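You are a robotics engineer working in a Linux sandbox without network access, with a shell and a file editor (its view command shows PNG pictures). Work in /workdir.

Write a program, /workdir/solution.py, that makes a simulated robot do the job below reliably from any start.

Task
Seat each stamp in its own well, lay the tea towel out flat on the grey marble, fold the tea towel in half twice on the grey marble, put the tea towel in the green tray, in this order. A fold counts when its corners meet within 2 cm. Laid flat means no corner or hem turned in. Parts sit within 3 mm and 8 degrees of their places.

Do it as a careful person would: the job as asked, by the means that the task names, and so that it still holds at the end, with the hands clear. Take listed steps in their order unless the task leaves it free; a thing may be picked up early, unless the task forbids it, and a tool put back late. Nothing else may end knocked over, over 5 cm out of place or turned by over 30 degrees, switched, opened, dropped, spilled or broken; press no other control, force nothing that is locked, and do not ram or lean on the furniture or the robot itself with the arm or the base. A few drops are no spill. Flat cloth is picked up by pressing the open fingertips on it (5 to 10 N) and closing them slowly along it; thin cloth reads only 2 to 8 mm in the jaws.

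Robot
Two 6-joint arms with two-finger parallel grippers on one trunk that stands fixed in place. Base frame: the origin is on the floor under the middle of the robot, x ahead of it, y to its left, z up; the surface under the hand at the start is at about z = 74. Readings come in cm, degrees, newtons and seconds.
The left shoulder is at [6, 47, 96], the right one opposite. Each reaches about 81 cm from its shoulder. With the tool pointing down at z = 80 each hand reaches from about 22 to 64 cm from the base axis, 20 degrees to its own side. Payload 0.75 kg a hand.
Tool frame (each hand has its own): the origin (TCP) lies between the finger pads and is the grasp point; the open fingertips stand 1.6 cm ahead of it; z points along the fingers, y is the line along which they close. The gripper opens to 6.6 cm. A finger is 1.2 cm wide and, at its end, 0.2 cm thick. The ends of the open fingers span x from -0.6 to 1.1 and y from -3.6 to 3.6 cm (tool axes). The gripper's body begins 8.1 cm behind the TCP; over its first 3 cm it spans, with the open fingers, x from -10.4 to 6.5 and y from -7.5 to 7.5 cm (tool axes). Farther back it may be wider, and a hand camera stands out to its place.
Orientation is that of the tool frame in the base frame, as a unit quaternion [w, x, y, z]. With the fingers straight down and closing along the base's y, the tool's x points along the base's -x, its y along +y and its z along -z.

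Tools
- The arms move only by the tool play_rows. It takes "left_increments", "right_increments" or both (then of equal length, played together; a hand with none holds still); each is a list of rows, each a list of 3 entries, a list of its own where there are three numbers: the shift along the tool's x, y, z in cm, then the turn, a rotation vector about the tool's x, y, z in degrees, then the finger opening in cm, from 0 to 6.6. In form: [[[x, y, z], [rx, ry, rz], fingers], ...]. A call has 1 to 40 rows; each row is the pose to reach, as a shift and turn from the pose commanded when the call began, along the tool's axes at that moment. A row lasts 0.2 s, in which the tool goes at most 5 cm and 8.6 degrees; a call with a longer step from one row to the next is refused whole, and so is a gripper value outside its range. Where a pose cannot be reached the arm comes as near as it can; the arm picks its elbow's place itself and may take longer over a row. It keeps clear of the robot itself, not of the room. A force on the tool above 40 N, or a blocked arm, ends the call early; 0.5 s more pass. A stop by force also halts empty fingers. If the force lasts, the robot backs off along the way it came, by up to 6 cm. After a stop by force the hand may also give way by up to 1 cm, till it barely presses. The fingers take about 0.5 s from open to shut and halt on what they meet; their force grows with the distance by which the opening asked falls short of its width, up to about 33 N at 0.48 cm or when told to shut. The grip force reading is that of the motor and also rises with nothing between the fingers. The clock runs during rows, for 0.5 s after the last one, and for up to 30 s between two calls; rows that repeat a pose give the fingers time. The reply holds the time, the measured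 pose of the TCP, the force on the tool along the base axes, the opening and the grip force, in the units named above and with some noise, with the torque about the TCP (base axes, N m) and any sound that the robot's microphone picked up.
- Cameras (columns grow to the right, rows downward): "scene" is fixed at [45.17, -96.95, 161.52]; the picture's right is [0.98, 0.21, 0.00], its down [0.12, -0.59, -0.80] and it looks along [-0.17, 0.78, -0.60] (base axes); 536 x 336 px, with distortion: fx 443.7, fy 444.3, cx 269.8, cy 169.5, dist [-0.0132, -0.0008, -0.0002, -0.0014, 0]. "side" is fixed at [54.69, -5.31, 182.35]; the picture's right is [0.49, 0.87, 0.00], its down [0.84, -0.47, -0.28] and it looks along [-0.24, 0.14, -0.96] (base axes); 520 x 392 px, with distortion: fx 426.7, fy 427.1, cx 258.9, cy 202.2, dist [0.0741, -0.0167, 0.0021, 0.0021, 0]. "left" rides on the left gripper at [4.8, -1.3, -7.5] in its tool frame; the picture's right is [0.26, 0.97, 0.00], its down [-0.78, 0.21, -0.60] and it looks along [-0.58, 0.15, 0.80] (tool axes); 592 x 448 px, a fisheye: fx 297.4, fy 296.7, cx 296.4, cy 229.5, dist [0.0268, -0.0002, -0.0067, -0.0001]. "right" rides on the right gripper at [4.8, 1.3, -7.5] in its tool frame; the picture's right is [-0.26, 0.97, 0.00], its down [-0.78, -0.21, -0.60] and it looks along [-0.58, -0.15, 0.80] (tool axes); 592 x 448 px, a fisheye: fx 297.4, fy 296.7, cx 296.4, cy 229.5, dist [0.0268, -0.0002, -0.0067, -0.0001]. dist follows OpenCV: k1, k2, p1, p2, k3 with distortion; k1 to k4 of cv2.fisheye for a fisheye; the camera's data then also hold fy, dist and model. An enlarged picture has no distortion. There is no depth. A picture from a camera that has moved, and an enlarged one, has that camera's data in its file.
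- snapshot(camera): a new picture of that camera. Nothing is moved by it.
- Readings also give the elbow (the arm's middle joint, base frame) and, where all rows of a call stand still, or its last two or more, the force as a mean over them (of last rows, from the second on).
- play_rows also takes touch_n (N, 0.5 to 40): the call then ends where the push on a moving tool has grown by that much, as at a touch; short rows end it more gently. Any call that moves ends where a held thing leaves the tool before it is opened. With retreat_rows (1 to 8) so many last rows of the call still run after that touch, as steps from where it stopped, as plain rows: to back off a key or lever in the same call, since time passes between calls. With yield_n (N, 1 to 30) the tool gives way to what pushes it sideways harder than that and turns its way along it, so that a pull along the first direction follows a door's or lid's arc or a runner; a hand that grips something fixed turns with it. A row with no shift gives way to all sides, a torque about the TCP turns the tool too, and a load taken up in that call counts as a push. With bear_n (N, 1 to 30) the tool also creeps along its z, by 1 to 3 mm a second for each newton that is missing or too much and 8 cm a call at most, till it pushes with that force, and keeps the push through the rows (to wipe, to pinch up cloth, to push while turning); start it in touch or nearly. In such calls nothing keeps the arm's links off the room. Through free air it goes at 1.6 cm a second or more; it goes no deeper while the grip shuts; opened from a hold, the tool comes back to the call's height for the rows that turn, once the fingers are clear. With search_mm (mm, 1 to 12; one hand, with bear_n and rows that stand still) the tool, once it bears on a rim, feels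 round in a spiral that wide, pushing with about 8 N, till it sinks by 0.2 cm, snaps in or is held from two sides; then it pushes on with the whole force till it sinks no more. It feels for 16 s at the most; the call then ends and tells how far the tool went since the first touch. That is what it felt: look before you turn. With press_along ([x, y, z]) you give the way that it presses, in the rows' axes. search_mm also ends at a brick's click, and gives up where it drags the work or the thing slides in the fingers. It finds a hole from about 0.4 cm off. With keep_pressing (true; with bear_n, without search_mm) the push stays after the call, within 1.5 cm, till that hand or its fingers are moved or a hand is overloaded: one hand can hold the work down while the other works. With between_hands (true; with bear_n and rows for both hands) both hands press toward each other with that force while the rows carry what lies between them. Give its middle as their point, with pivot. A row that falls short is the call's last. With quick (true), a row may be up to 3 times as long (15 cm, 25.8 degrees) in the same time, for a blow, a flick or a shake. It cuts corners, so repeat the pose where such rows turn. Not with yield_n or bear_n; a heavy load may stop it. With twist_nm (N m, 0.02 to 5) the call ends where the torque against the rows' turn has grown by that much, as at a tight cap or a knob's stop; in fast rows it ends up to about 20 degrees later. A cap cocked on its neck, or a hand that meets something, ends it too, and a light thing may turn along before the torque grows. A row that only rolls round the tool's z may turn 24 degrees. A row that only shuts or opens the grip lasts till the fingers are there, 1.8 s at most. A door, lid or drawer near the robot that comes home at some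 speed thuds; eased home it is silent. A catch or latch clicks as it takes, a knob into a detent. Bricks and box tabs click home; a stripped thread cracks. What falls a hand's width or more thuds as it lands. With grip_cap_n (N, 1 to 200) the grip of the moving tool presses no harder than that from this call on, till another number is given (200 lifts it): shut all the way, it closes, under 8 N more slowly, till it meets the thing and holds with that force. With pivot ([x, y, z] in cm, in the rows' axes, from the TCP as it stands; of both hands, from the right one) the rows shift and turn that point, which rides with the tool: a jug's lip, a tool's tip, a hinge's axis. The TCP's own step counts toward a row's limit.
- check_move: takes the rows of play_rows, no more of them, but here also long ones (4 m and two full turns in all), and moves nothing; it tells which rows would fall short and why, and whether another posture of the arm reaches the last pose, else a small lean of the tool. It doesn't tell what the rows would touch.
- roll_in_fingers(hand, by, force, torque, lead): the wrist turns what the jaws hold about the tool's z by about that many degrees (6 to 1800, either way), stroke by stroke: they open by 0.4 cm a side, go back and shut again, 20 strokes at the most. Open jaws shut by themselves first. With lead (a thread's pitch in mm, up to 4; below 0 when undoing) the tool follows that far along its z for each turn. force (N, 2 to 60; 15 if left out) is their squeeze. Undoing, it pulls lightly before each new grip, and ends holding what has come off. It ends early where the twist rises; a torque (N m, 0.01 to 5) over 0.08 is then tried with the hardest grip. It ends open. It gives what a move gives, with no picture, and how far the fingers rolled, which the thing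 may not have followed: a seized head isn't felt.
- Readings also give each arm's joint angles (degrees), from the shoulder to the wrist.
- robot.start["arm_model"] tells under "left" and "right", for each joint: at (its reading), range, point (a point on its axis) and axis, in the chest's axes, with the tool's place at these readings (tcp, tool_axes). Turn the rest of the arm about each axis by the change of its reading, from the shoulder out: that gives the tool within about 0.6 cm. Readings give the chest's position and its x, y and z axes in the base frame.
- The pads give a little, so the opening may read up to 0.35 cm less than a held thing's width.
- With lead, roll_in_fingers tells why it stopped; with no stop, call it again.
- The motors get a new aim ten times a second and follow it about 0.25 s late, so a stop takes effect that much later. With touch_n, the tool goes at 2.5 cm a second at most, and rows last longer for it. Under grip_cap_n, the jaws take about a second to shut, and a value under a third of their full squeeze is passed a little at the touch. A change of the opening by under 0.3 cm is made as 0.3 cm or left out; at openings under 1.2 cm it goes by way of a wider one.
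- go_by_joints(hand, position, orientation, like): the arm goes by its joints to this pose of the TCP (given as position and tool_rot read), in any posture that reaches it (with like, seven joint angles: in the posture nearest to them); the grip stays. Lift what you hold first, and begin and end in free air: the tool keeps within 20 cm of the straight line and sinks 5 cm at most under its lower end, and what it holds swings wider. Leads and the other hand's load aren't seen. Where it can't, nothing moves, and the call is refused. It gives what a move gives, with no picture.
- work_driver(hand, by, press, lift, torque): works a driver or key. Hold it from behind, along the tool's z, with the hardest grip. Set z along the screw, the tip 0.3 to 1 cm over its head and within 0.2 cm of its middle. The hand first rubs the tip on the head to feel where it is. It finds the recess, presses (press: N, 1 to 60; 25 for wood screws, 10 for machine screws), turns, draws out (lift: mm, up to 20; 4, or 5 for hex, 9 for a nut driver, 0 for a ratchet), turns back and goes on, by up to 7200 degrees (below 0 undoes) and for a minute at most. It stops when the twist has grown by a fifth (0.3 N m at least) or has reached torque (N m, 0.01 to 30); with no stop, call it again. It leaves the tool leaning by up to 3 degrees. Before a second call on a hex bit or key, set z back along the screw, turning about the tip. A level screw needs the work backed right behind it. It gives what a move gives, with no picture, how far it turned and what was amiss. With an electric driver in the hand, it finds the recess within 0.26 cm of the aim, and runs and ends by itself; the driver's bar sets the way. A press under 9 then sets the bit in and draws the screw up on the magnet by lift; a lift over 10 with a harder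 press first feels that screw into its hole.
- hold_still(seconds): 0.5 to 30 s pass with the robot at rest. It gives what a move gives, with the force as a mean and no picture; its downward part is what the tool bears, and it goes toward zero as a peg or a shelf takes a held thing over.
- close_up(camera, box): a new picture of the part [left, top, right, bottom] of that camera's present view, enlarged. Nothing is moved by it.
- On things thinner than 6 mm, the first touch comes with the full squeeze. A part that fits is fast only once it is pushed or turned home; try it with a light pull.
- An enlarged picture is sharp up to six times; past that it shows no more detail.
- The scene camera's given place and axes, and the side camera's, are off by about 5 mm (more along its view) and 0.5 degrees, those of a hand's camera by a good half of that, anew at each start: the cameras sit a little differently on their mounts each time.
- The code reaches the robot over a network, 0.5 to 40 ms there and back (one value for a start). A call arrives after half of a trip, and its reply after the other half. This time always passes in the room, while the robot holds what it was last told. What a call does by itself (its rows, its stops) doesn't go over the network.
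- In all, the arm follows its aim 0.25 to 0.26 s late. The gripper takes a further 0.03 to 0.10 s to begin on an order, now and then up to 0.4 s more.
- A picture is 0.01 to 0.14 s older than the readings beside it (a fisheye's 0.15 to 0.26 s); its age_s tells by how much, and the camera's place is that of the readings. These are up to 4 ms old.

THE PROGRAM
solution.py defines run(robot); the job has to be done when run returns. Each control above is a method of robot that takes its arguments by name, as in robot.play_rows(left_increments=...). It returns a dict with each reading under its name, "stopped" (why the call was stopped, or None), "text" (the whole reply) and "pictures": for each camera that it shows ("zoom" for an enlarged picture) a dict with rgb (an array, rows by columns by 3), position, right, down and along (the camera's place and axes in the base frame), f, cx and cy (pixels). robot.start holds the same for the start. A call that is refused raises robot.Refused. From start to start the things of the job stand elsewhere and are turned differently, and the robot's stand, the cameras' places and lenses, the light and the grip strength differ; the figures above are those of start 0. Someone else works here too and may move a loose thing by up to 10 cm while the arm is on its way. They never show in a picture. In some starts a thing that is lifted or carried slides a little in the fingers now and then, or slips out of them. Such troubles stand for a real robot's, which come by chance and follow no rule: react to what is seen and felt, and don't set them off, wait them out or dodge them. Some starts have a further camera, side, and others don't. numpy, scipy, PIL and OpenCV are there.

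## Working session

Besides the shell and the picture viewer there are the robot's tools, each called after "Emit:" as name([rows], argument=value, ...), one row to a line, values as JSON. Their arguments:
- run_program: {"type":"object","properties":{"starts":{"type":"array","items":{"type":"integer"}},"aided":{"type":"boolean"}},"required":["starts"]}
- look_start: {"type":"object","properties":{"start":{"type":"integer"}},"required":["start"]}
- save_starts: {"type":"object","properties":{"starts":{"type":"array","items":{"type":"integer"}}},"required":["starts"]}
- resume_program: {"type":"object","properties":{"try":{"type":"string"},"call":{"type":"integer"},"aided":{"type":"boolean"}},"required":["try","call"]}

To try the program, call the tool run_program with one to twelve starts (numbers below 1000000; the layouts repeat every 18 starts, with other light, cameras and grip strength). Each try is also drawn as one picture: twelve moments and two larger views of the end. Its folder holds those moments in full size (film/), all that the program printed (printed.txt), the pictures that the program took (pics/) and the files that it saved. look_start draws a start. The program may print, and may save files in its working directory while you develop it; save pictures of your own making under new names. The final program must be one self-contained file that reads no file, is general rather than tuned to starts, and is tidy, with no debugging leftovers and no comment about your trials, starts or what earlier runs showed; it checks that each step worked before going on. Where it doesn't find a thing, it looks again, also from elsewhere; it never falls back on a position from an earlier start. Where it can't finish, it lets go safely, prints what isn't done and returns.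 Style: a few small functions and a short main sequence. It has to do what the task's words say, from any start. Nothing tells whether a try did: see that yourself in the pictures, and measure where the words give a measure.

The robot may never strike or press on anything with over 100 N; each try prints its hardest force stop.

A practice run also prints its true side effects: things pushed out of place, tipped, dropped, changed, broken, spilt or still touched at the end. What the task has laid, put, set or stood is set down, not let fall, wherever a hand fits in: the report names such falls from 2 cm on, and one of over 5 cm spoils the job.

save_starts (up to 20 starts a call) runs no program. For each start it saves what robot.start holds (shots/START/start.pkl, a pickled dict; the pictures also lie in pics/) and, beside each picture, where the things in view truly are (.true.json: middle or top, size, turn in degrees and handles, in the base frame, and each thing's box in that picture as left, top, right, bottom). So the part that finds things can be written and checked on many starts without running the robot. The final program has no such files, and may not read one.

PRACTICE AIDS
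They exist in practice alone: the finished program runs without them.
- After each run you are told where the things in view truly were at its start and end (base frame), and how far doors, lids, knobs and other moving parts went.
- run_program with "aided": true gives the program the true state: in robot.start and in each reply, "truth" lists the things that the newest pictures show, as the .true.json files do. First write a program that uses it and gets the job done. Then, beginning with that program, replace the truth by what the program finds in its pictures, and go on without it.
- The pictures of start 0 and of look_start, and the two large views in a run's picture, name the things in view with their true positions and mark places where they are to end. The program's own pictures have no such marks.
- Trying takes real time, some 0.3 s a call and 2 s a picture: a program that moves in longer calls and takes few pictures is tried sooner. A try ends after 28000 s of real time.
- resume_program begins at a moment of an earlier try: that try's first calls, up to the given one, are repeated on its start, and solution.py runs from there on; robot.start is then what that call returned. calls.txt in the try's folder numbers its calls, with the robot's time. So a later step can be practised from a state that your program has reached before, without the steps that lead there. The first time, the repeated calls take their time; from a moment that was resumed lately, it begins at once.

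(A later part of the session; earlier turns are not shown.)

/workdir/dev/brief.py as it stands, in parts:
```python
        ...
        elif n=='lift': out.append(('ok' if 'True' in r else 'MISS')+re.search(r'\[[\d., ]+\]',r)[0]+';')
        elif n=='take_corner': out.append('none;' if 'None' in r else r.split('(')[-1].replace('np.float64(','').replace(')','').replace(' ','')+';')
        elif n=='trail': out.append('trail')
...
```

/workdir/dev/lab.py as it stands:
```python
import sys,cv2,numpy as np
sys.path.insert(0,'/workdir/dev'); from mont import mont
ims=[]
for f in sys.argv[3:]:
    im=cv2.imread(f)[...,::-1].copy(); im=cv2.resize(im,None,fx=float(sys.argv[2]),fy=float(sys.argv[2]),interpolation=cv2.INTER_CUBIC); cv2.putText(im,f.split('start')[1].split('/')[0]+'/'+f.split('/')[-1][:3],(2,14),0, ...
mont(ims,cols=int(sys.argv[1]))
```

```bash
cd /workdir; python3 dev/brief.py runs/077_start* | grep -v TRIAL | cut -c1-420 | grep -v '^ *$' | grep -v 'middle line' | grep -v '!shut' | grep -v '!tray'
```

```text
runs/077_start72 
  63s SURVEY 0.24 mis18.56 18.56 z[0.0,0.0,0.0,2.7] | 
  !unseated []
  311s SURVEY 0.24 mis18.6 18.6 z[0.0,0.0,0.0,2.7] | pull_off_tray L:c0@2.6/w3.4/l1 ok[0.28]; 0.76,1,30; trail R:c2@4.1/w3.4/l1 ok[0.25]; span45.2; R:c1@1.3/w3.4/l11 
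  !note: 419.4 play_rows ['stopped in row 3 (right hand): the held thing left the tool; the commanded pose is now
  MISS[0.0]; R:c1@0.8/w4.2/l10 ok[0.08]; R:c1@1.4/w5.0/l12 ok[0.22]; 0.84,-1,54; EDGE True span40.3; 
  480s SURVEY 0.93 mis1.54 12.42 z[0.6,2.5,0.5,0.1] | none; L:c3@2.5/w5.5/l1 ok[0.31]; trail 
  528s SURVEY 0.24 mis19.14 19.14 z[0.9,0.4,1.3,3.4] | 
  !FAILED Trouble('the towel could not be laid flat')
  END 528 /1195
runs/077_start73 
  !unseated []
  328s SURVEY 0.21 mis18.77 18.77 z[0.0,0.0,0.0,1.5] | L:c0@2.3/w3.4/l0 ok[0.16]; L:c0@2.7/w4.2/l1 ok[0.77]; 0.8,1,48; trail R:c2@5.1/w3.4/l15 ok[0.2]; span45.3; R:c1@1.2/w3.4/l38 ok[0.29]; 0.65,-1,66; EDGE True span39.1; 
  493s SURVEY 0.37 mis13.24 5.88 z[0.0,0.0,1.0,0.5] | none; L:c0@3.4/w5.5/l1 ok[0.31]; trail 
  548s SURVEY 0.24 mis14.66 14.38 z[1.3,0.0,0.0,0.3] | 
  !FAILED Trouble('the towel could not be laid flat')
  END 548 /1181
runs/077_start74 
  !unseated []
  322s SURVEY 0.2 mis17.66 17.66 z[0.0,0.0,0.0,2.5] | L:c0@2.3/w3.4/l1 ok[0.24]; 0.6,1,24; trail R:c2@4.1/w3.4/l15 ok[0.26]; span45.7; R:c1@1.8/w3.4/l42 MISS[0.0]; R:c1@1.4/w4.2/l42 ok[0.2]; 0.71,-1,54; EDGE True span39.9; 
  478s SURVEY 0.96 mis0.85 12.46 z[0.0,0.3,0.0,0.0] | 
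  R:c1@1.9/w3.4/l1 ok[0.28]; 0.8,-1,84; tug 
  520s SURVEY 0.87 mis3.09 13.01 z[-0.6,1.0,0.0,0.0] | 
  slide 
  541s SURVEY 0.86 mis3.39 12.78 z[-0.8,1.0,0.0,0.0] | 
  slide 
  563s SURVEY 0.84 mis4.56 12.44 z[-0.8,1.0,0.0,0.0] | 
  slide 
  584s SURVEY 0.84 mis4.38 12.39 z[-0.8,1.0,0.0,0.0] | 
  slide 
  604s SURVEY 0.83 mis4.59 12.35 z[-0.8,1.0,0.0,0.0] | 
  !FAILED Trouble('the towel could not be brought into reach')
  END 604 /1231
runs/077_start75 
  63s SURVEY 0.21 mis18.39 18.39 z[0.0,0.0,0.0,0.0] | 
  70s SURVEY 0.21 mis18.32 18.32 z[0.0,0.0,0.0,0.0] | L:c0@2.4/w3.4/l1 ok[0.27]; 0.78,1,36; trail R:c2@3.5/w3.4/l5 ok[0.2]; span45.7; R:c1@0.5/w3.4/l5 ok[0.2]; 0.8,-1,54; EDGE True span40.2; 
  197s SURVEY 0.97 mis0.98 12.21 z[1.3,0.1,0.0,0.1] | 
  slide 
  220s SURVEY 0.98 mis8.4 12.75 z[0.8,0.1,0.0,0.1] | 
  L:c3@20.0/w3.4/l4 ok[0.23]; R:c0@20.0/w3.4/l23 ok[0.23]; 
  293s FOLDED sides [31.46 20.7  30.81 20.62] misfit 1.24 MAX 31.4 01/23 0.4 1.0 03/12 30.5 31.4 
  424s FOLDED sides [31.81 20.78 28.12 20.67] misfit 1.6 MAX 28.3 01/23 0.6 0.8 03/12 27.2 28.3 L:c3@22.6/w6.4/l0 ok[0.39]; R:c3@10.7/w6.4/l9 ok[0.35]; 
  484s FOLDED sides [20.85 16.2  20.03 15.65] misfit 1.51 MAX 2.0 01/23 1.4 1.8 03/12 0.8 0.6 
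  ![497.4s/1424s] shut left at [39.85 13.46 76.13] off [ 0.01 -0.16  0.22] F[-11.9, 5.7, 6.6] gap 0.31 q[ 31  57 
  ok[0.31]; 
  !end [[50.2,43.5,74.6],[49.3,42.8,74.5],[49.6,42.7,75.1],[50.7,44.0,75.3]] 76.9 MAX 2.0 01/23 1.1 1.7 03/12 1.0
  END 498 /1427
runs/077_start76 
  64s SURVEY 0.21 mis15.19 15.19 z[0.0,0.0,0.0,3.1] | 
  72s SURVEY 0.21 mis15.47 15.47 z[0.0,0.0,0.0,3.1] | L:c0@1.6/w3.4/l1 ok[0.24]; 0.8,1,36; trail R:c2@3.5/w3.4/l1 ok[0.43]; span45.4; R:c1@0.5/w3.4/l3 ok[0.23]; 0.78,-1,60; EDGE True span40.2; 
  204s SURVEY 0.96 mis0.97 12.5 z[0.7,0.2,0.1,0.0] | 
  slide 
  226s SURVEY 0.97 mis1.13 12.28 z[1.0,0.2,0.1,0.0] | 
  L:c3@20.0/w3.4/l1 ok[0.24]; R:c0@19.8/w3.4/l21 ok[0.21]; 
  298s FOLDED sides [31.34 19.83 31.31 21.1 ] misfit 1.67 MAX 30.9 01/23 0.3 0.5 03/12 30.4 30.9 
  427s FOLDED sides [31.7  20.71 28.75 20.32] misfit 1.29 MAX 28.3 01/23 0.8 0.3 03/12 27.8 28.3 L:c1@23.1/w6.4/l1 ok[0.36]; R:c0@11.7/w6.4/l8 ok[0.7]; 
  478s FOLDED sides [21.03 16.49 20.29 15.69] misfit 1.31 MAX 2.3 01/23 1.8 0.6 03/12 0.7 1.8 
  ![491.8s/1386s] shut left at [40.69 12.52 76.19] off [ 0.08 -0.16  0.28] F[-11.4, 6.3, 6.6] gap 0.32 q[ 31  57 
  ok[0.29]; 
  !end [[50.8,42.4,74.8],[49.5,41.3,74.5],[50.8,42.4,75.0],[50.8,43.1,75.2]] 76.6 MAX 2.3 01/23 1.7 0.7 03/12 0.8
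  END 493 /1389
runs/077_start78 
  63s SURVEY 0.22 mis16.46 16.46 z[0.0,0.0,0.0,2.7] | 
  70s SURVEY 0.22 mis17.02 17.02 z[0.0,0.0,0.0,2.7] | L:c0@1.9/w3.4/l1 ok[0.25]; 0.6,1,18; trail R:c2@2.9/w3.4/l1 ok[0.4]; span45.4; R:c1@0.6/w3.4/l1 ok[0.25]; 0.78,-1,54; EDGE True span40.6; 
  202s SURVEY 0.97 mis1.25 12.35 z[0.0,0.0,0.1,0.0] | 
  slide 
  224s SURVEY 0.97 mis0.68 12.27 z[0.0,0.0,0.0,0.0] | 
  L:c3@19.8/w3.4/l11 ok[0.25]; R:c1@19.9/w3.4/l21 ok[0.2]; 
  289s FOLDED sides [31.25 19.29 31.46 21.27] misfit 2.09 MAX 31.6 01/23 1.0 0.3 03/12 31.0 31.6 L:c3@22.5/w6.4/l1 ok[0.3]; R:c0@12.6/w6.4/l8 ok[0.4]; 
  343s FOLDED sides [20.3  15.81 20.87 14.66] misfit 1.54 MAX 2.4 01/23 1.5 0.5 03/12 2.2 1.4 
  ![356.2s/963s] shut left at [40.1  13.07 76.17] off [ 0.02 -0.13  0.26] F[-14.4, 8.2, 6.6] gap 0.35 q[ 31  58  
  ok[0.28]; 
  !end [[52.0,42.6,75.0],[51.5,41.4,74.5],[50.4,41.2,75.2],[50.3,41.9,75.5]] 76.8 MAX 2.1 01/23 1.4 0.8 03/12 1.9
  END 358 /969
runs/077_start80 
  62s SURVEY 0.21 mis16.39 16.39 z[0.0,0.0,0.0,2.9] | 
  70s SURVEY 0.21 mis16.37 16.37 z[0.0,0.0,0.0,2.9] | L:c0@2.3/w3.4/l13 ok[0.24]; 0.9,1,30; trail R:c2@3.6/w3.4/l1 ok[0.17]; span45.2; R:c1@1.7/w3.4/l0 MISS[0.0]; R:c1@1.1/w4.2/l1 ok[0.26]; 0.71,-1,48; EDGE True span40.4; 
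  226s SURVEY 0.97 mis1.73 12.56 z[0.2,0.0,0.9,0.0] | 
  !note: 241.7 play_rows ['stopped in row 2 (left hand): the held thing left the tool; the commanded pose is now 
  L:c0@1.9/w3.4/l2 ok[0.22]; 0.81,1,-90; trail R:c2@4.0/w3.4/l9 ok[0.42]; span44.1; EDGE False 
  316s SURVEY 0.3 mis12.13 11.21 z[0.8,0.0,2.1,0.0] | 
  !FAILED Trouble('the towel could not be laid flat')
  END 316 /969
runs/077_start81 
  64s SURVEY 0.2 mis18.2 18.2 z[0.0,0.0,0.0,3.3] | 
  70s SURVEY 0.2 mis18.07 18.07 z[0.0,0.0,0.0,3.3] | L:c0@2.1/w3.4/l1 ok[0.22]; 0.59,1,30; trail R:c2@3.9/w3.4/l5 ok[0.19]; span45.3; EDGE False 
  162s SURVEY 0.57 mis16.85 16.85 z[1.4,0.0,0.8,0.1] | L:c3@1.8/w3.4/l0 ok[0.27]; 0.69,1,-54; trail R:c1@3.3/w3.4/l7 ok[0.19]; span45.2; R:c2@0.5/w3.4/l3 ok[0.23]; 0.89,-1,54; EDGE True span40.2; 
  298s SURVEY 0.97 mis0.79 12.41 z[1.1,1.2,0.2,0.0] | 
  slide 
  320s SURVEY 0.96 mis9.05 12.51 z[1.0,1.3,0.2,0.0] | 
  L:c1@19.9/w3.4/l7 ok[0.19]; R:c2@18.9/w3.4/l19 ok[0.25]; 
  385s FOLDED sides [31.16 20.2  34.07 20.93] misfit 2.98 MAX 33.0 01/23 1.8 3.1 03/12 31.2 31.4 L:c1@22.7/w6.4/l1 ok[0.36]; R:c3@11.3/w6.4/l9 ok[0.35]; 
  446s FOLDED sides [19.96 16.15 22.25 15.71] misfit 1.95 MAX 4.9 01/23 1.8 4.7 03/12 4.9 1.3 
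  ![459.6s/1335s] shut left at [40.46 13.05 76.23] off [ 0.02 -0.15  0.32] F[-15.7, 7.7, 7.3] gap 0.36 q[ 31  57 
  ok[0.33]; 
  !end [[49.6,42.1,75.7],[49.6,43.6,74.9],[50.0,41.8,74.5],[51.9,45.4,75.8]] 77.2 MAX 4.3 01/23 1.7 4.3 03/12 4.0
  END 460 /1339
runs/077_start82 
  63s SURVEY 0.21 mis17.82 15.67 z[0.0,0.0,0.0,3.4] | 
  71s SURVEY 0.21 mis17.85 15.86 z[0.0,0.0,0.0,3.4] | L:c0@2.3/w3.4/l1 ok[0.29]; 0.72,1,30; trail R:c2@3.8/w3.4/l11 ok[0.23]; span45.3; EDGE False 
  170s SURVEY 0.58 mis16.15 16.15 z[3.8,0.0,0.3,0.1] | L:c3@2.2/w3.4/l0 ok[0.23]; 0.7,1,-60; trail R:c1@1.7/w3.4/l24 ok[0.25]; span45.6; R:c2@0.9/w3.4/l5 ok[0.25]; 0.89,-1,54; EDGE True span40.1; 
  315s SURVEY 0.95 mis0.59 11.99 z[1.2,0.0,0.2,0.0] | 
  slide 
  337s SURVEY 0.95 mis0.73 12.34 z[1.1,0.0,0.1,0.0] | 
  L:c0@20.3/w3.4/l5 ok[0.23]; R:c2@20.5/w3.4/l21 ok[0.27]; 
  397s FOLDED sides [31.44 20.34 33.02 20.7 ] misfit 2.17 MAX 33.1 01/23 2.2 2.5 03/12 31.1 31.0 L:c1@22.8/w6.4/l0 ok[0.3]; R:c3@11.2/w6.4/l8 ok[0.4]; 
  451s FOLDED sides [20.81 16.85 20.89 15.8 ] misfit 1.35 MAX 4.3 01/23 1.9 4.3 03/12 3.3 2.9 
  ![464.0s/1336s] shut left at [41.08 12.66 76.34] off [ 0.13 -0.24  0.43] F[-16.2, 7.7, 7.2] gap 0.3 q[ 31  58  
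  ok[0.29]; 
  !end [[53.1,44.4,75.7],[52.7,46.0,75.0],[51.2,43.0,74.6],[52.8,46.6,74.7]] 77.3 MAX 3.9 01/23 1.8 3.9 03/12 2.4
  END 465 /1339
runs/077_start85 
  63s SURVEY 0.21 mis15.7 15.56 z[0.0,0.0,0.0,3.5] | 
  70s SURVEY 0.21 mis15.77 15.47 z[0.0,0.0,0.0,3.5] | L:c0@1.5/w3.4/l1 MISS[0.0]; none; L:c2@0.9/w3.4/l1 
  !note: 123.0 play_rows ['stopped in row 3 (left hand): the held thing left the tool; the commanded pose is now 
  MISS[0.04]; L:c2@1.4/w4.2/l1 ok[0.13]; L:c2@1.0/w5.0/l1 ok[0.2]; 0.67,1,-132; trail R:c0@5.5/w3.4/l19 ok[0.18]; span43.2; EDGE False 
  246s SURVEY 0.61 mis9.44 10.14 z[0.1,0.0,0.1,0.7] | L:c1@0.3/w3.4/l0 ok[0.22]; 0.78,1,-54; trail R:c3@4.0/w3.4/l1 ok[0.2]; span45.3; EDGE False 
  345s SURVEY 0.57 mis12.25 14.06 z[0.0,2.5,0.1,0.0] | 
  !FAILED Trouble('the towel could not be laid flat')
  END 345 /913
runs/077_start86 
  62s SURVEY 0.2 mis15.09 14.76 z[0.0,0.0,0.0,0.4] | 
  69s SURVEY 0.2 mis15.06 15.02 z[0.0,0.0,0.0,0.4] | L:c0@2.0/w3.4/l1 ok[0.25]; 0.79,1,24; trail R:c2@3.0/w3.4/l3 ok[0.28]; span45.3; R:c1@0.8/w3.4/l0 ok[0.28]; 0.81,-1,48; EDGE True span40.4; 
  205s SURVEY 0.98 mis0.87 12.23 z[0.3,0.0,0.0,0.0] | 
  slide 
  227s SURVEY 0.98 mis6.11 12.76 z[0.1,0.0,0.0,0.0] | 
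  L:c3@19.7/w3.4/l6 ok[0.25]; R:c1@18.9/w3.4/l19 ok[0.22]; 
  290s FOLDED sides [31.27 19.62 32.31 21.22] misfit 1.83 MAX 31.5 01/23 1.6 0.6 03/12 31.0 31.0 L:c2@23.0/w6.4/l1 ok[0.34]; R:c2@12.7/w6.4/l8 ok[0.37]; 
  347s FOLDED sides [20.62 15.59 20.71 15.64] misfit 1.06 MAX 2.3 01/23 2.3 0.4 03/12 1.3 1.8 
  ![359.9s/1014s] shut left at [39.35 13.34 76.08] off [-0.02 -0.04  0.18] F[-16.4, 9.5, 5.3] gap 0.43 q[ 32  57 
  ok[0.37]; 
  !end [[53.2,43.7,74.7],[51.7,42.2,74.5],[53.1,43.2,75.2],[52.9,43.4,75.4]] 76.4 MAX 2.1 01/23 2.1 0.3 03/12 0.8
  END 361 /1021
runs/077_start89 
  65s SURVEY 0.21 mis17.27 17.27 z[0.0,0.1,0.0,2.4] | 
  72s SURVEY 0.21 mis17.14 17.14 z[0.0,0.1,0.0,2.4] | L:c0@1.9/w3.4/l1 ok[0.27]; 0.85,1,36; trail R:c2@3.9/w3.4/l1 ok[0.37]; span45.5; R:c1@0.9/w3.4/l4 ok[0.14]; R:c1@1.4/w4.2/l7 ok[0.27]; 0.67,-1,42; EDGE True span40.6; 
  228s SURVEY 0.98 mis1.15 12.09 z[0.0,0.0,0.3,0.0] | 
  slide 
  251s SURVEY 0.97 mis7.19 12.79 z[0.0,0.0,0.3,0.0] | 
  L:c3@19.8/w3.4/l3 ok[0.24]; R:c0@19.8/w3.4/l19 ok[0.2]; 
  312s FOLDED sides [31.49 20.18 31.82 20.92] misfit 1.4 MAX 31.7 01/23 1.4 0.4 03/12 30.9 31.4 R:c2@22.6/w6.4/l9 ok[0.37]; L:c0@12.4/w6.4/l1 ok[0.34]; 
  372s FOLDED sides [19.1  15.9  22.38 16.01] misfit 2.23 MAX 4.0 01/23 2.5 0.7 03/12 3.4 1.5 
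  ![385.2s/1068s] shut left at [40.18 11.31 76.33] off [ 0.09 -0.2   0.43] F[-15.8, 9.3, 7.1] gap 0.31 q[ 33  58 
  ok[0.31]; 
  !end [[26.3,42.4,74.5],[28.6,40.4,74.9],[30.0,39.5,75.1],[29.4,39.9,74.5]] 77.0 MAX 4.7 01/23 3.1 0.9 03/12 4.0
  END 386 /1072
```

```bash
cd /workdir; grep -h -E 'TRIAL|VARIANT' runs/077_start*/log.txt | sed 's/np.float64//g' | cut -c1-260
```

```text
VARIANT 9 12:59:49
VARIANT 7 12:59:46
VARIANT 1 12:59:11
VARIANT 5 12:59:13
TRIAL roll 0 F 11 slow 0 | r -0.14>-0.16 gap 2.54 z 0.21>0.21 side 0.11 F [-6.2, -16.6, 13.7] M [0.33, 0.11, 0.12] order [3, 2, 0, 1] draw [1.54 1.74 2.28 2.27] rest [-0.2  -0.09  0.11  0.11] at [14.8 15.7 15.3 15.3]
TRIAL roll -1.2 F 7 slow 0 | r -1.12>-1.24 gap 2.54 z 0.25>0.23 side 0.09 F [-6.6, -16.4, 10.2] M [0.57, 0.07, 0.08] order [3, 2, 0, 1] draw [1.84 1.83 2.15 1.74] rest [-0.19 -0.09  0.4  -0.01] at [15.2 16.  14.9 15. ]
TRIAL roll 0 F 4 slow 1 | r 0.03>-0.09 gap 2.54 z 0.21>0.22 side 0.03 F [-7.7, -16.4, 8.1] M [0.17, -0.09, 0.05] order [3, 2, 0, 1] draw [1.55 1.65 2.06 2.16] rest [-0.09 -0.09  0.2   0.31] at [15.3 16.1 14.4 14.9]
TRIAL roll 0 F 7 slow 2 | r 0.45>-0.01 gap 2.54 z 0.23>0.22 side -0.08 F [-1.0, -0.5, 9.9] M [-0.2, 0.15, -0.07] order [3, 2, 1, 0] draw [1.45 1.54 2.06 2.06] rest [0.01 0.1  0.1  0.1 ] at [15.4 16.2 14.4 14. ]
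TRIAL roll None F 7 slow 0 | r 0.58>0.67 gap 2.61 z 0.23>0.21 side -0.00 F [-3.6, -7.4, 14.1] M [-0.59, 0.31, -0.1] order [3, 2, 1, 0] draw [1.44 1.54 2.26 2.45] rest [0.57 0.67 0.31 0.4 ] at [15.3 16.1 14.3 13.8]
TRIAL roll 0 F 7 slow 0 | r -0.13>-0.01 gap 2.54 z 0.20>0.18 side 0.09 F [-7.0, -16.5, 9.9] M [0.3, 0.12, 0.08] order [3, 2, 0, 1] draw [1.55 1.45 2.05 2.16] rest [-0.28 -0.38 -0.11  0.  ] at [15.1 15.8 13.3 13.8]
TRIAL roll -0.6 F 7 slow 0 | r -0.74>-0.64 gap 2.61 z 0.21>0.19 side 0.09 F [-5.1, -17.8, 10.7] M [0.54, 0.17, 0.1] order [3, 2, 0, 1] draw [1.74 1.74 2.35 2.25] rest [0.2  0.2  0.09 0.09] at [15.4 16.2 13.3 13.6]
TRIAL roll 0.6 F 7 slow 0 | r 0.44>0.97 gap 2.61 z 0.20>0.20 side 0.10 F [-0.4, 0.9, 13.1] M [-0.73, 0.2, -0.1] order [3, 2, 0, 1] draw [1.07 1.17 2.25 2.25] rest [0.29 0.39 0.2  0.31] at [15.2 16.  12.9 13.2]
TRIAL roll 0 F 4 slow 0 | r 0.02>-0.31 gap 2.57 z 0.20>0.19 side 0.04 F [-5.1, -16.5, 7.4] M [0.25, 0.1, 0.0] order [3, 2, 0, 1] draw [1.45 1.45 2.15 2.05] rest [ 0.19  0.29 -0.01 -0.1 ] at [14.9 15.6 12.6 12.8]
TRIAL roll 0 F 7 slow 1 | r 0.08>0.53 gap 2.46 z 0.18>0.19 side 0.16 F [-3.2, -4.6, 11.9] M [-0.52, 0.28, -0.15] order [3, 2, 0, 1] draw [0.97 1.06 2.35 2.15] rest [-0.19 -0.19  0.31  0.11] at [14.7 15.4 12.5 12.7]
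VARIANT 3 12:59:12
TRIAL roll 0.6 F 7 slow 0 | r 0.76>0.90 gap 2.56 z 0.25>0.27 side 0.02 F [2.4, 5.6, 15.3] M [-0.8, 0.23, -0.05] order [3, 2, 1, 0] draw [1.74 1.74 2.26 2.16] rest [-0.2  -0.2   0.42  0.32] at [15.6 16.  14.7 14.4]
TRIAL roll 0 F 4 slow 0 | r -0.03>-0.12 gap 2.55 z 0.28>0.27 side 0.02 F [-7.3, -19.4, 8.0] M [0.41, -0.01, 0.06] order [3, 2, 1, 0] draw [1.74 1.84 1.95 2.26] rest [-0.1  -0.1  -0.11  0.01] at [15.8 16.2 14.2 14.1]
TRIAL roll 0 F 7 slow 1 | r 0.11>0.34 gap 2.50 z 0.28>0.25 side 0.07 F [-6.6, -19.1, 10.4] M [0.26, -0.01, 0.11] order [3, 2, 1, 0] draw [1.55 1.65 2.15 2.25] rest [-0.19 -0.09  0.31  0.31] at [15.9 16.3 14.3 14. ]
TRIAL roll 0 F 11 slow 0 | r 0.10>0.34 gap 2.53 z 0.26>0.25 side 0.09 F [-6.9, -18.3, 13.9] M [0.34, -0.01, 0.09] order [3, 2, 1, 0] draw [1.55 1.54 2.47 2.56] rest [-0.1  -0.1   0.31  0.4 ] at [16.2 16.5 13.7 13.4]
TRIAL roll -1.2 F 7 slow 0 | r -1.25>-0.78 gap 2.48 z 0.31>0.27 side 0.20 F [-7.5, -19.7, 11.4] M [0.54, -0.05, 0.08] order [3, 2, 1, 0] draw [1.26 1.26 1.43 1.64] rest [-0.38 -0.38 -0.42 -0.11] at [16.3 16.6 13.2 12.9]
TRIAL roll 0 F 4 slow 1 | r -0.10>-0.10 gap 2.48 z 0.27>0.27 side 0.08 F [-7.4, -19.1, 8.3] M [0.4, -0.03, 0.04] order [3, 2, 1, 0] draw [1.46 1.36 2.15 2.25] rest [0.49 0.49 0.3  0.29] at [16.7 16.9 13.3 12.8]
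TRIAL roll 0 F 7 slow 2 | r 0.11>0.09 gap 2.59 z 0.26>0.26 side 0.07 F [-7.3, -19.0, 9.5] M [0.35, -0.01, 0.07] order [3, 2, 0, 1] draw [1.26 1.25 2.26 2.15] rest [-0.09 -0.19  0.11  0.1 ] at [16.2 16.4 12.5 13. ]
TRIAL roll None F 7 slow 0 | r 0.77>0.79 gap 2.62 z 0.26>0.28 side 0.03 F [0.5, 1.0, 13.2] M [-0.8, 0.25, -0.02] order [3, 2, 1, 0] draw [1.36 1.45 2.25 2.25] rest [0.39 0.48 0.31 0.31] at [16.3 16.6 12.7 12.2]
TRIAL roll 0 F 7 slow 0 | r 0.11>0.12 gap 2.53 z 0.25>0.25 side 0.11 F [-7.2, -18.3, 9.6] M [0.35, 0.04, 0.11] order [3, 2, 1, 0] draw [1.36 1.36 2.45 2.54] rest [-0.39 -0.39  0.3   0.2 ] at [15.9 16.1 12.2 11.7]
TRIAL roll -0.6 F 7 slow 0 | r -0.60>-1.02 gap 2.61 z 0.28>0.27 side 0.06 F [-6.6, -18.1, 10.0] M [0.57, -0.04, 0.03] order [3, 2, 1, 0] draw [1.35 1.45 2.25 2.25] rest [-0.1  -0.1   0.21  0.11] at [16.3 16.5 11.8 11.2]
VARIANT 8 12:59:49
VARIANT 10 12:59:50
VARIANT 4 12:59:13
VARIANT 0 12:59:10
VARIANT 2 12:59:12
VARIANT 6 12:59:44
VARIANT 11 12:59:51
```

```bash
cd /workdir
cat > dev/uv.py <<'EOF'
"""corner errors after each fold: python3 dev/uv.py runs/077_start*"""
import sys,re,ast,numpy as np
np.set_printoptions(precision=1,suppress=True,linewidth=200,floatmode='fixed')
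for d in sys.argv[1:]:
    print(d)
    for l in open(d+'/log.txt'):
        if re.search(r'\] (see_folded|survey|pinch|lift|let_go|slide)|^\s+end|middle line',l) and go if (go:=globals().get('go',False) or 'CHECKPOINT flat' in l) else False:
            print('  ',re.sub(r'np.float64|sides ','',l.strip())[:215])
    go=False
EOF
python3 dev/uv.py runs/077_start{78,86,81,82}
```

```text
runs/077_start78
   middle line {'left': array([54.81, 12.6 ]), 'right': array([28.69, 13.84])}
   [214s/521] slide right [28.69 13.84] [ 0.  -3.5] [[24.5,32.4,74.1],[27.5,-10.4,74.1],[58.2,-9.9,74.1],[55.5,33.7,74.1]] 0.97 top 75.2
   [224s/535] survey [42.69 31.02 41.91 31.05] misfit 0.68 12.27 hem 1 [[24.5,32.4,74.1],[27.5,-10.4,74.1],[58.2,-9.9,74.1],[55.5,33.7,74.1]] 0.97 top 75.2
   middle line {'left': array([54.63, 12.19]), 'right': array([28.29, 11.17])}
   [246s/577] pinch left spot [55. 12.] miss [ 0.  -0.2  0.2] lean 11 w 3.4 gap 0.25 roll -0.08 nearest c3 19.8
   [246s/580] lift left True [0.25] [[26.6,32.6,74.1],[27.8,-10.4,74.3],[59.1,-8.5,74.2],[57.7,31.5,74.1]] 0.94 top 76.4
   [264s/639] pinch right spot [28.7 11.3] miss [0.1 0.1 0.3] lean 21 w 3.4 gap 0.38 roll 0.17 nearest c1 19.9
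   [265s/642] lift right True [0.2] [[25.7,31.0,74.1],[26.5,-7.5,74.2],[57.5,-8.2,74.2],[56.9,31.6,74.1]] 0.88 top 77.0
   [283s/716] let_go left right [[26.7,-9.6,74.2],[27.5,-9.9,74.7],[25.9,21.7,74.2],[25.9,21.4,74.3]] 0.5 top 76.0
   [289s/724] see_folded [31.25 19.29 31.46 21.27] misfit 2.09 [[26.7,-9.6,74.2],[27.5,-9.9,74.7],[25.9,21.7,74.2],[25.9,21.4,74.3]] 0.5 top 76.0 MAX 31.6 01/23 1.0 0.3 03/12 31.0 31.6
   [304s/769] pinch left spot [46.   7.6] miss [-0.1 -0.2  0.3] lean 1 w 6.4 gap 0.33 roll 0.11 nearest c3 22.5
   [305s/775] lift left True [0.3] [[28.8,-9.4,74.2],[29.6,-9.6,74.6],[28.4,21.8,74.2],[28.4,21.5,74.3]] 0.44 top 77.1
   [321s/847] pinch right spot [27.7  6.2] miss [ 0.1 -0.   0.2] lean 8 w 6.4 gap 0.4 roll -0.11 nearest c0 12.6
   [322s/852] lift right True [0.4] [[26.5,-6.5,74.1],[27.3,-6.9,74.7],[27.3,19.3,74.1],[27.3,19.0,74.3]] 0.4 top 77.9
   [336s/932] let_go left right [[26.3,1.4,74.6],[25.0,1.9,74.1],[24.6,3.1,74.8],[25.1,3.2,75.0]] 0.26 top 76.4
   [343s/940] see_folded [20.3  15.81 20.87 14.66] misfit 1.54 [[26.3,1.4,74.6],[25.0,1.9,74.1],[24.6,3.1,74.8],[25.1,3.2,75.0]] 0.26 top 76.4 MAX 2.4 01/23 1.5 0.5 03/12 2.2 1.4
   [358s/969] lift left True [0.28] [[27.1,1.4,74.6],[25.7,1.8,74.1],[25.3,3.0,74.8],[25.9,3.2,75.1]] 0.25 top 77.5
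   end [[52.0,42.6,75.0],[51.5,41.4,74.5],[50.4,41.2,75.2],[50.3,41.9,75.5]] 76.8 MAX 2.1 01/23 1.4 0.8 03/12 1.9 1.3
runs/077_start86
   middle line {'left': array([54.74, 13.45]), 'right': array([28.58, 14.2 ])}
   [218s/543] slide right [28.58 14.2 ] [ 0. -4.] [[24.0,32.1,74.2],[27.4,-10.4,74.1],[58.1,-9.4,74.1],[54.7,34.1,74.1]] 0.98 top 75.0
   [227s/556] survey [48.57 29.84 48.04 31.69] misfit 6.11 12.76 hem 1 [[24.0,32.1,74.2],[27.4,-10.4,74.1],[58.1,-9.4,74.1],[54.7,34.1,74.1]] 0.98 top 75.0
   middle line {'left': array([54.26, 12.91]), 'right': array([27.94, 11.07])}
   [247s/596] pinch left spot [54.6 12.8] miss [-0.1 -0.2  0.2] lean 6 w 3.4 gap 0.25 roll 0.04 nearest c3 19.7
   [248s/600] lift left True [0.25] [[25.8,32.3,74.3],[27.7,-10.4,74.1],[58.9,-7.9,74.1],[56.6,32.2,74.1]] 0.94 top 76.2
   [265s/654] pinch right spot [28.2 11.1] miss [0.1 0.1 0.2] lean 19 w 3.4 gap 0.22 roll 0.02 nearest c1 18.9
   [266s/657] lift right True [0.22] [[24.7,30.1,74.2],[26.2,-7.7,74.1],[57.1,-7.7,74.1],[55.6,32.1,74.1]] 0.88 top 76.9
   [284s/734] let_go left right [[26.0,-8.7,74.6],[27.3,-9.2,75.4],[25.8,21.7,74.4],[26.0,22.3,74.5]] 0.5 top 76.0
   [290s/742] see_folded [31.27 19.62 32.31 21.22] misfit 1.83 [[26.0,-8.7,74.6],[27.3,-9.2,75.4],[25.8,21.7,74.4],[26.0,22.3,74.5]] 0.5 top 76.0 MAX 31.5 01/23 1.6 0.6 03/12 31.0 31.0
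   [309s/814] pinch left spot [45.7  7.6] miss [-0.1 -0.3  0.2] lean 1 w 6.4 gap 0.5 roll 0.06 nearest c2 23.0
   [310s/820] lift left True [0.34] [[28.0,-8.8,74.5],[29.2,-9.1,75.4],[27.3,21.5,74.4],[27.7,22.0,74.4]] 0.46 top 77.1
   [324s/896] pinch right spot [27.3  6.6] miss [-0.1 -0.   0.2] lean 8 w 6.4 gap 0.4 roll 0.06 nearest c2 12.7
   [325s/901] lift right True [0.37] [[26.3,-6.4,74.4],[27.6,-7.0,75.3],[26.1,19.2,74.4],[26.2,19.3,74.6]] 0.43 top 77.8
   [340s/981] let_go left right [[26.1,1.5,74.1],[24.3,3.0,74.1],[25.0,1.5,74.7],[25.1,1.8,74.9]] 0.26 top 76.0
   [347s/989] see_folded [20.62 15.59 20.71 15.64] misfit 1.06 [[26.1,1.5,74.1],[24.3,3.0,74.1],[25.0,1.5,74.7],[25.1,1.8,74.9]] 0.26 top 76.0 MAX 2.3 01/23 2.3 0.4 03/12 1.3 1.8
   [361s/1021] lift left True [0.37] [[26.5,1.5,74.2],[24.7,3.0,74.1],[25.5,1.6,74.8],[25.6,1.9,75.0]] 0.25 top 77.7
   end [[53.2,43.7,74.7],[51.7,42.2,74.5],[53.1,43.2,75.2],[52.9,43.4,75.4]] 76.4 MAX 2.1 01/23 2.1 0.3 03/12 0.8 1.9
runs/077_start81
   middle line {'left': array([54.83, 13.45]), 'right': array([28.73, 13.87])}
   [310s/852] slide right [28.73 13.87] [ 0.  -3.5] [[54.3,35.1,75.1],[57.2,-8.3,75.4],[27.1,-10.4,74.3],[23.8,32.1,74.1]] 0.96 top 75.4
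   [320s/867] survey [51.78 30.14 44.08 31.37] misfit 9.05 12.51 hem 1 [[54.3,35.1,75.1],[57.2,-8.3,75.4],[27.1,-10.4,74.3],[23.8,32.1,74.1]] 0.96 top 75.4
   middle line {'left': array([54.28, 12.92]), 'right': array([28.38, 10.96])}
   [337s/902] pinch left spot [54.6 12.8] miss [-0.2 -0.1 -0. ] lean 7 w 3.4 gap 0.19 roll 0.38 nearest c1 19.9
   [338s/906] lift left True [0.19] [[55.4,33.7,75.2],[58.2,-6.8,75.4],[27.4,-10.4,74.3],[24.7,32.2,74.1]] 0.94 top 75.9
   [360s/972] pinch right spot [28.1 10.8] miss [-0.1  0.   0.2] lean 19 w 3.4 gap 0.25 roll 0.24 nearest c2 18.9
   [360s/976] lift right True [0.25] [[55.4,33.1,75.2],[56.8,-7.2,75.3],[26.0,-8.2,74.3],[24.5,30.8,74.1]] 0.89 top 76.8
   [378s/1053] let_go left right [[26.7,22.5,74.8],[26.9,20.9,74.1],[29.6,-10.4,74.6],[27.1,-8.7,74.1]] 0.52 top 75.7
   [385s/1061] see_folded [31.16 20.2  34.07 20.93] misfit 2.98 [[26.7,22.5,74.8],[26.9,20.9,74.1],[29.6,-10.4,74.6],[27.1,-8.7,74.1]] 0.52 top 75.7 MAX 33.0 01/23 1.8 3.1 03/12 31.2 31.4
   [404s/1115] pinch left spot [47.1  6.9] miss [-0.2 -0.3  0.1] lean 1 w 6.4 gap 0.38 roll -0.27 nearest c1 22.7
   [405s/1121] lift left True [0.36] [[29.4,22.5,74.9],[29.3,20.9,74.1],[31.4,-10.2,74.3],[28.7,-8.6,74.1]] 0.47 top 77.1
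   [419s/1202] pinch right spot [28.8  5.6] miss [-0.1  0.1  0.1] lean 9 w 6.4 gap 0.36 roll 0.11 nearest c3 11.3
   [420s/1208] lift right True [0.35] [[28.1,19.9,75.2],[28.4,18.9,74.1],[29.4,-7.8,74.2],[27.0,-5.8,74.1]] 0.43 top 77.8
   [440s/1305] let_go left right [[23.9,3.7,75.1],[25.5,3.4,74.4],[24.2,3.2,74.1],[28.1,1.5,76.2]] 0.27 top 76.9
   [446s/1312] see_folded [19.96 16.15 22.25 15.71] misfit 1.95 [[23.9,3.7,75.1],[25.5,3.4,74.4],[24.2,3.2,74.1],[28.1,1.5,76.2]] 0.27 top 76.9 MAX 4.9 01/23 1.8 4.7 03/12 4.9 1.3
   [460s/1339] lift left True [0.33] [[25.0,3.6,75.1],[26.6,3.4,74.4],[25.1,3.1,74.1],[29.1,1.5,76.1]] 0.26 top 78.6
   end [[49.6,42.1,75.7],[49.6,43.6,74.9],[50.0,41.8,74.5],[51.9,45.4,75.8]] 77.2 MAX 4.3 01/23 1.7 4.3 03/12 4.0 1.9
runs/077_start82
   middle line {'left': array([54.69, 14.26]), 'right': array([29.05, 13.9 ])}
   [327s/908] slide right [29.05 13.9 ] [ 0.  -3.5] [[53.7,36.3,75.2],[57.9,-7.5,74.1],[27.8,-10.4,74.2],[23.8,32.6,74.1]] 0.95 top 75.3
   [337s/922] survey [42.36 30.29 41.92 31.15] misfit 0.73 12.34 hem 1 [[53.7,36.3,75.2],[57.9,-7.5,74.1],[27.8,-10.4,74.2],[23.8,32.6,74.1]] 0.95 top 75.3
   middle line {'left': array([54.41, 13.96]), 'right': array([28.68, 11.16])}
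   [352s/947] pinch left spot [54.8 14. ] miss [-0.2 -0.1  0. ] lean 5 w 3.4 gap 0.23 roll -0.06 nearest c0 20.3
   [352s/950] lift left True [0.23] [[55.6,34.1,75.2],[59.1,-5.9,74.1],[28.0,-10.4,74.2],[25.3,33.0,74.1]] 0.93 top 76.3
   [372s/1019] pinch right spot [28.6 11.3] miss [-0.2  0.2  0.4] lean 21 w 3.4 gap 0.27 roll 0.79 nearest c2 20.5
   [373s/1023] lift right True [0.27] [[55.7,33.9,75.3],[58.5,-6.3,74.1],[27.4,-9.1,74.3],[25.0,31.5,74.1]] 0.9 top 77.0
   [391s/1102] let_go left right [[26.9,23.3,74.8],[27.2,21.2,74.1],[27.9,-9.8,74.8],[26.6,-7.8,74.1]] 0.51 top 76.2
   [397s/1111] see_folded [31.44 20.34 33.02 20.7 ] misfit 2.17 [[26.9,23.3,74.8],[27.2,21.2,74.1],[27.9,-9.8,74.8],[26.6,-7.8,74.1]] 0.51 top 76.2 MAX 33.1 01/23 2.2 2.5 03/12 31.1 31.0
   [412s/1151] pinch left spot [47.  7.] miss [-0.3 -0.3  0.1] lean 0 w 6.4 gap 0.3 roll 0.07 nearest c1 22.8
   [413s/1156] lift left True [0.3] [[29.2,22.9,75.2],[29.0,21.0,74.1],[30.2,-9.4,74.7],[28.7,-7.6,74.1]] 0.46 top 77.8
   [428s/1222] pinch right spot [28.6  6.9] miss [-0.1  0.2  0.3] lean 8 w 6.4 gap 0.4 roll -0.0 nearest c3 11.2
   [429s/1226] lift right True [0.4] [[27.6,20.1,74.9],[27.8,18.4,74.1],[28.6,-6.8,74.8],[27.1,-4.3,74.1]] 0.41 top 78.5
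   [444s/1305] let_go left right [[25.1,1.4,75.3],[26.8,1.7,74.5],[24.3,3.1,74.1],[28.2,1.3,74.3]] 0.27 top 76.7
   [451s/1313] see_folded [20.81 16.85 20.89 15.8 ] misfit 1.35 [[25.1,1.4,75.3],[26.8,1.7,74.5],[24.3,3.1,74.1],[28.2,1.3,74.3]] 0.27 top 76.7 MAX 4.3 01/23 1.9 4.3 03/12 3.3 2.9
   [465s/1339] lift left True [0.29] [[27.0,1.0,75.3],[28.6,1.4,74.6],[25.8,2.7,74.1],[29.8,1.2,74.3]] 0.25 top 78.4
   end [[53.1,44.4,75.7],[52.7,46.0,75.0],[51.2,43.0,74.6],[52.8,46.6,74.7]] 77.3 MAX 3.9 01/23 1.8 3.9 03/12 2.4 3.4
```

```bash
cd /workdir; for s in 81 82 85 80 73; do echo $s $(ls runs/077_start$s/dbg/*.jpg | xargs -n1 basename | tr '\n' ' '); done; python3 dev/lab.py 4 1.3 runs/077_start81/dbg/*take_long_edge.jpg runs/077_start82/dbg/*take_long_edge.jpg runs/077_start85/dbg/*take_long_edge.jpg runs/077_start80/dbg/*take_long_edge.jpg runs/077_start{75,76,78,86}/dbg/*take_long_edge.jpg
```

```text
81 001_survey.jpg 002_survey.jpg 003_take_corner.jpg 004_take_tip.jpg 005_take_long_edge.jpg 006_survey.jpg 007_take_corner.jpg 008_take_tip.jpg 009_take_long_edge.jpg 010_take_corner.jpg 011_survey.jpg 012_survey.jpg 013_close_view.jpg 014_close_view.jpg 015_see_folded.jpg 016_see_folded.jpg 017_put_in_tray.jpg
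82 001_survey.jpg 002_survey.jpg 003_take_corner.jpg 004_take_tip.jpg 005_take_long_edge.jpg 006_survey.jpg 007_take_corner.jpg 008_take_tip.jpg 009_take_long_edge.jpg 010_take_corner.jpg 011_survey.jpg 012_survey.jpg 013_close_view.jpg 014_close_view.jpg 015_see_folded.jpg 016_see_folded.jpg 017_put_in_tray.jpg
85 001_survey.jpg 002_survey.jpg 003_take_corner.jpg 004_take_corner.jpg 005_take_corner.jpg 006_take_corner.jpg 007_take_corner.jpg 008_take_tip.jpg 009_take_long_edge.jpg 010_survey.jpg 011_take_corner.jpg 012_take_tip.jpg 013_take_long_edge.jpg 014_survey.jpg
80 001_survey.jpg 002_survey.jpg 003_take_corner.jpg 004_take_tip.jpg 005_take_long_edge.jpg 006_take_corner.jpg 007_take_corner.jpg 008_survey.jpg 009_take_corner.jpg 010_take_tip.jpg 011_take_long_edge.jpg 012_survey.jpg
73 001_survey.jpg 002_take_corner.jpg 003_take_corner.jpg 004_take_tip.jpg 005_take_long_edge.jpg 006_take_corner.jpg 007_survey.jpg 008_take_corner.jpg 009_survey.jpg
```

View /tmp/a.png

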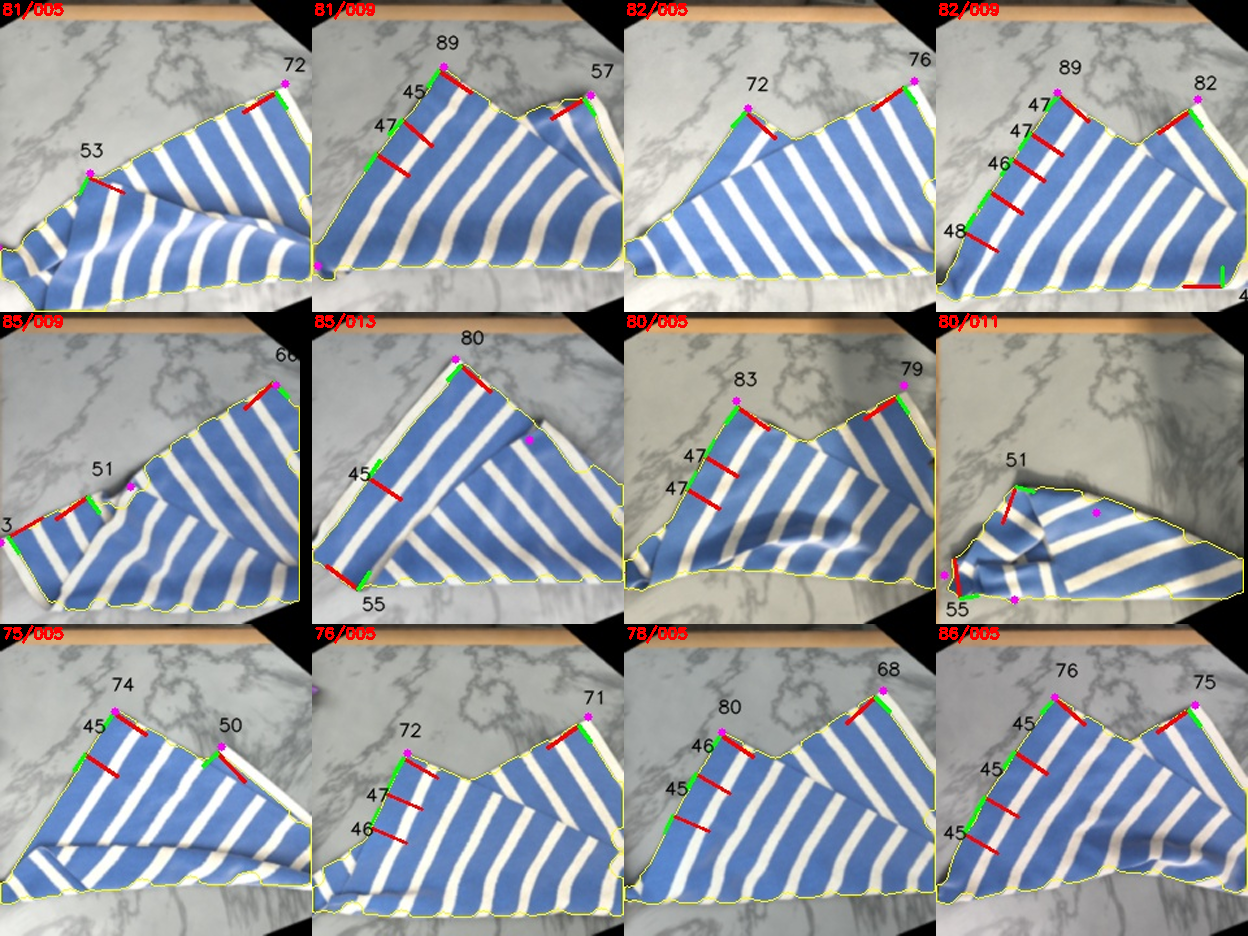

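```bash
cd /workdir; python3 dev/lab.py 4 1.3 runs/077_start85/dbg/00{3,4}_take_corner.jpg runs/077_start73/dbg/00{2,3}_take_corner.jpg runs/077_start80/dbg/008_survey.jpg runs/077_start72/dbg/*survey.jpg runs/077_start74/dbg/*survey.jpg | head; grep -E 'pinch|lift' runs/077_start85/log.txt | head -3| cut -c1-200; grep -E 'pinch|lift|pull_off|let_go|trail|find_tray' runs/077_start72/log.txt | head -12 | cut -c1-200
```

```text
[93s/171] pinch left spot [41.7  4.9] miss [0.1 0.1 0.4] lean 1 w 3.4 gap 0.0 roll -0.33 nearest c0 1.5
[94s/177] lift left False [0.0] [[41.7,3.4,74.9],[47.1,16.2,74.1],[35.8,28.5,74.1],[44.8,21.0,77.6]] 0.21 top 78.9
[121s/232] pinch left spot [36.3 29.1] miss [-0.1  0.1  0.2] lean 1 w 3.4 gap 0.11 roll 0.14 nearest c2 0.9
[55s/87] find_tray (array([39.32, 46.74]), -6.170158386230469) None None
[314s/469] pull_off_tray False [[40.7,9.8,74.1],[46.1,22.7,74.1],[33.3,34.6,74.1],[37.0,27.4,76.8]] 0.24 top 79.0
[340s/531] pinch left spot [42.1 12.5] miss [0.2 0.2 0.3] lean 1 w 3.4 gap 0.28 roll -0.19 nearest c0 2.6
[341s/535] lift left True [0.28] [[42.7,10.5,75.3],[46.1,22.7,74.1],[33.3,34.6,74.1],[36.8,27.2,76.4]] 0.23 top 79.2
[361s/612] trail [[52.8,23.3,105.0],[37.0,11.8,76.4],[30.0,-9.1,75.9],[52.1,22.5,75.0]] 0.25 top 106.1
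[380s/681] pinch right spot [37.1 -3.2] miss [ 0.3 -0.2  0.5] lean 1 w 3.4 gap 0.25 roll -0.22 nearest c2 4.1
[381s/685] lift right True [0.25] [[52.8,23.4,104.8],[38.4,13.6,75.2],[36.1,-7.5,76.8],[53.9,23.7,75.1]] 0.24 top 106.1
[400s/764] let_go right [[53.6,40.0,77.6],[31.1,7.4,74.6],[54.2,-10.4,74.7],[28.0,24.5,74.1]] 0.54 top 78.8
[418s/843] pinch right spot [32.8  8.3] miss [0.  0.2 0.6] lean 11 w 3.4 gap 0.11 roll -0.04 nearest c1 1.3
[419s/847] lift right False [0.0] [[53.6,40.0,77.5],[31.4,7.6,74.6],[54.1,-10.4,74.6],[28.1,24.5,74.1]] 0.54 top 78.7
[434s/906] pinch right spot [33.7  8. ] miss [ 0.  -0.5  0.5] lean 10 w 4.2 gap 0.08 roll -0.46 nearest c1 0.8
[435s/911] lift right True [0.08] [[53.6,40.1,77.5],[33.2,6.6,76.7],[54.1,-10.4,74.6],[28.2,24.5,74.1]] 0.54 top 78.7
```

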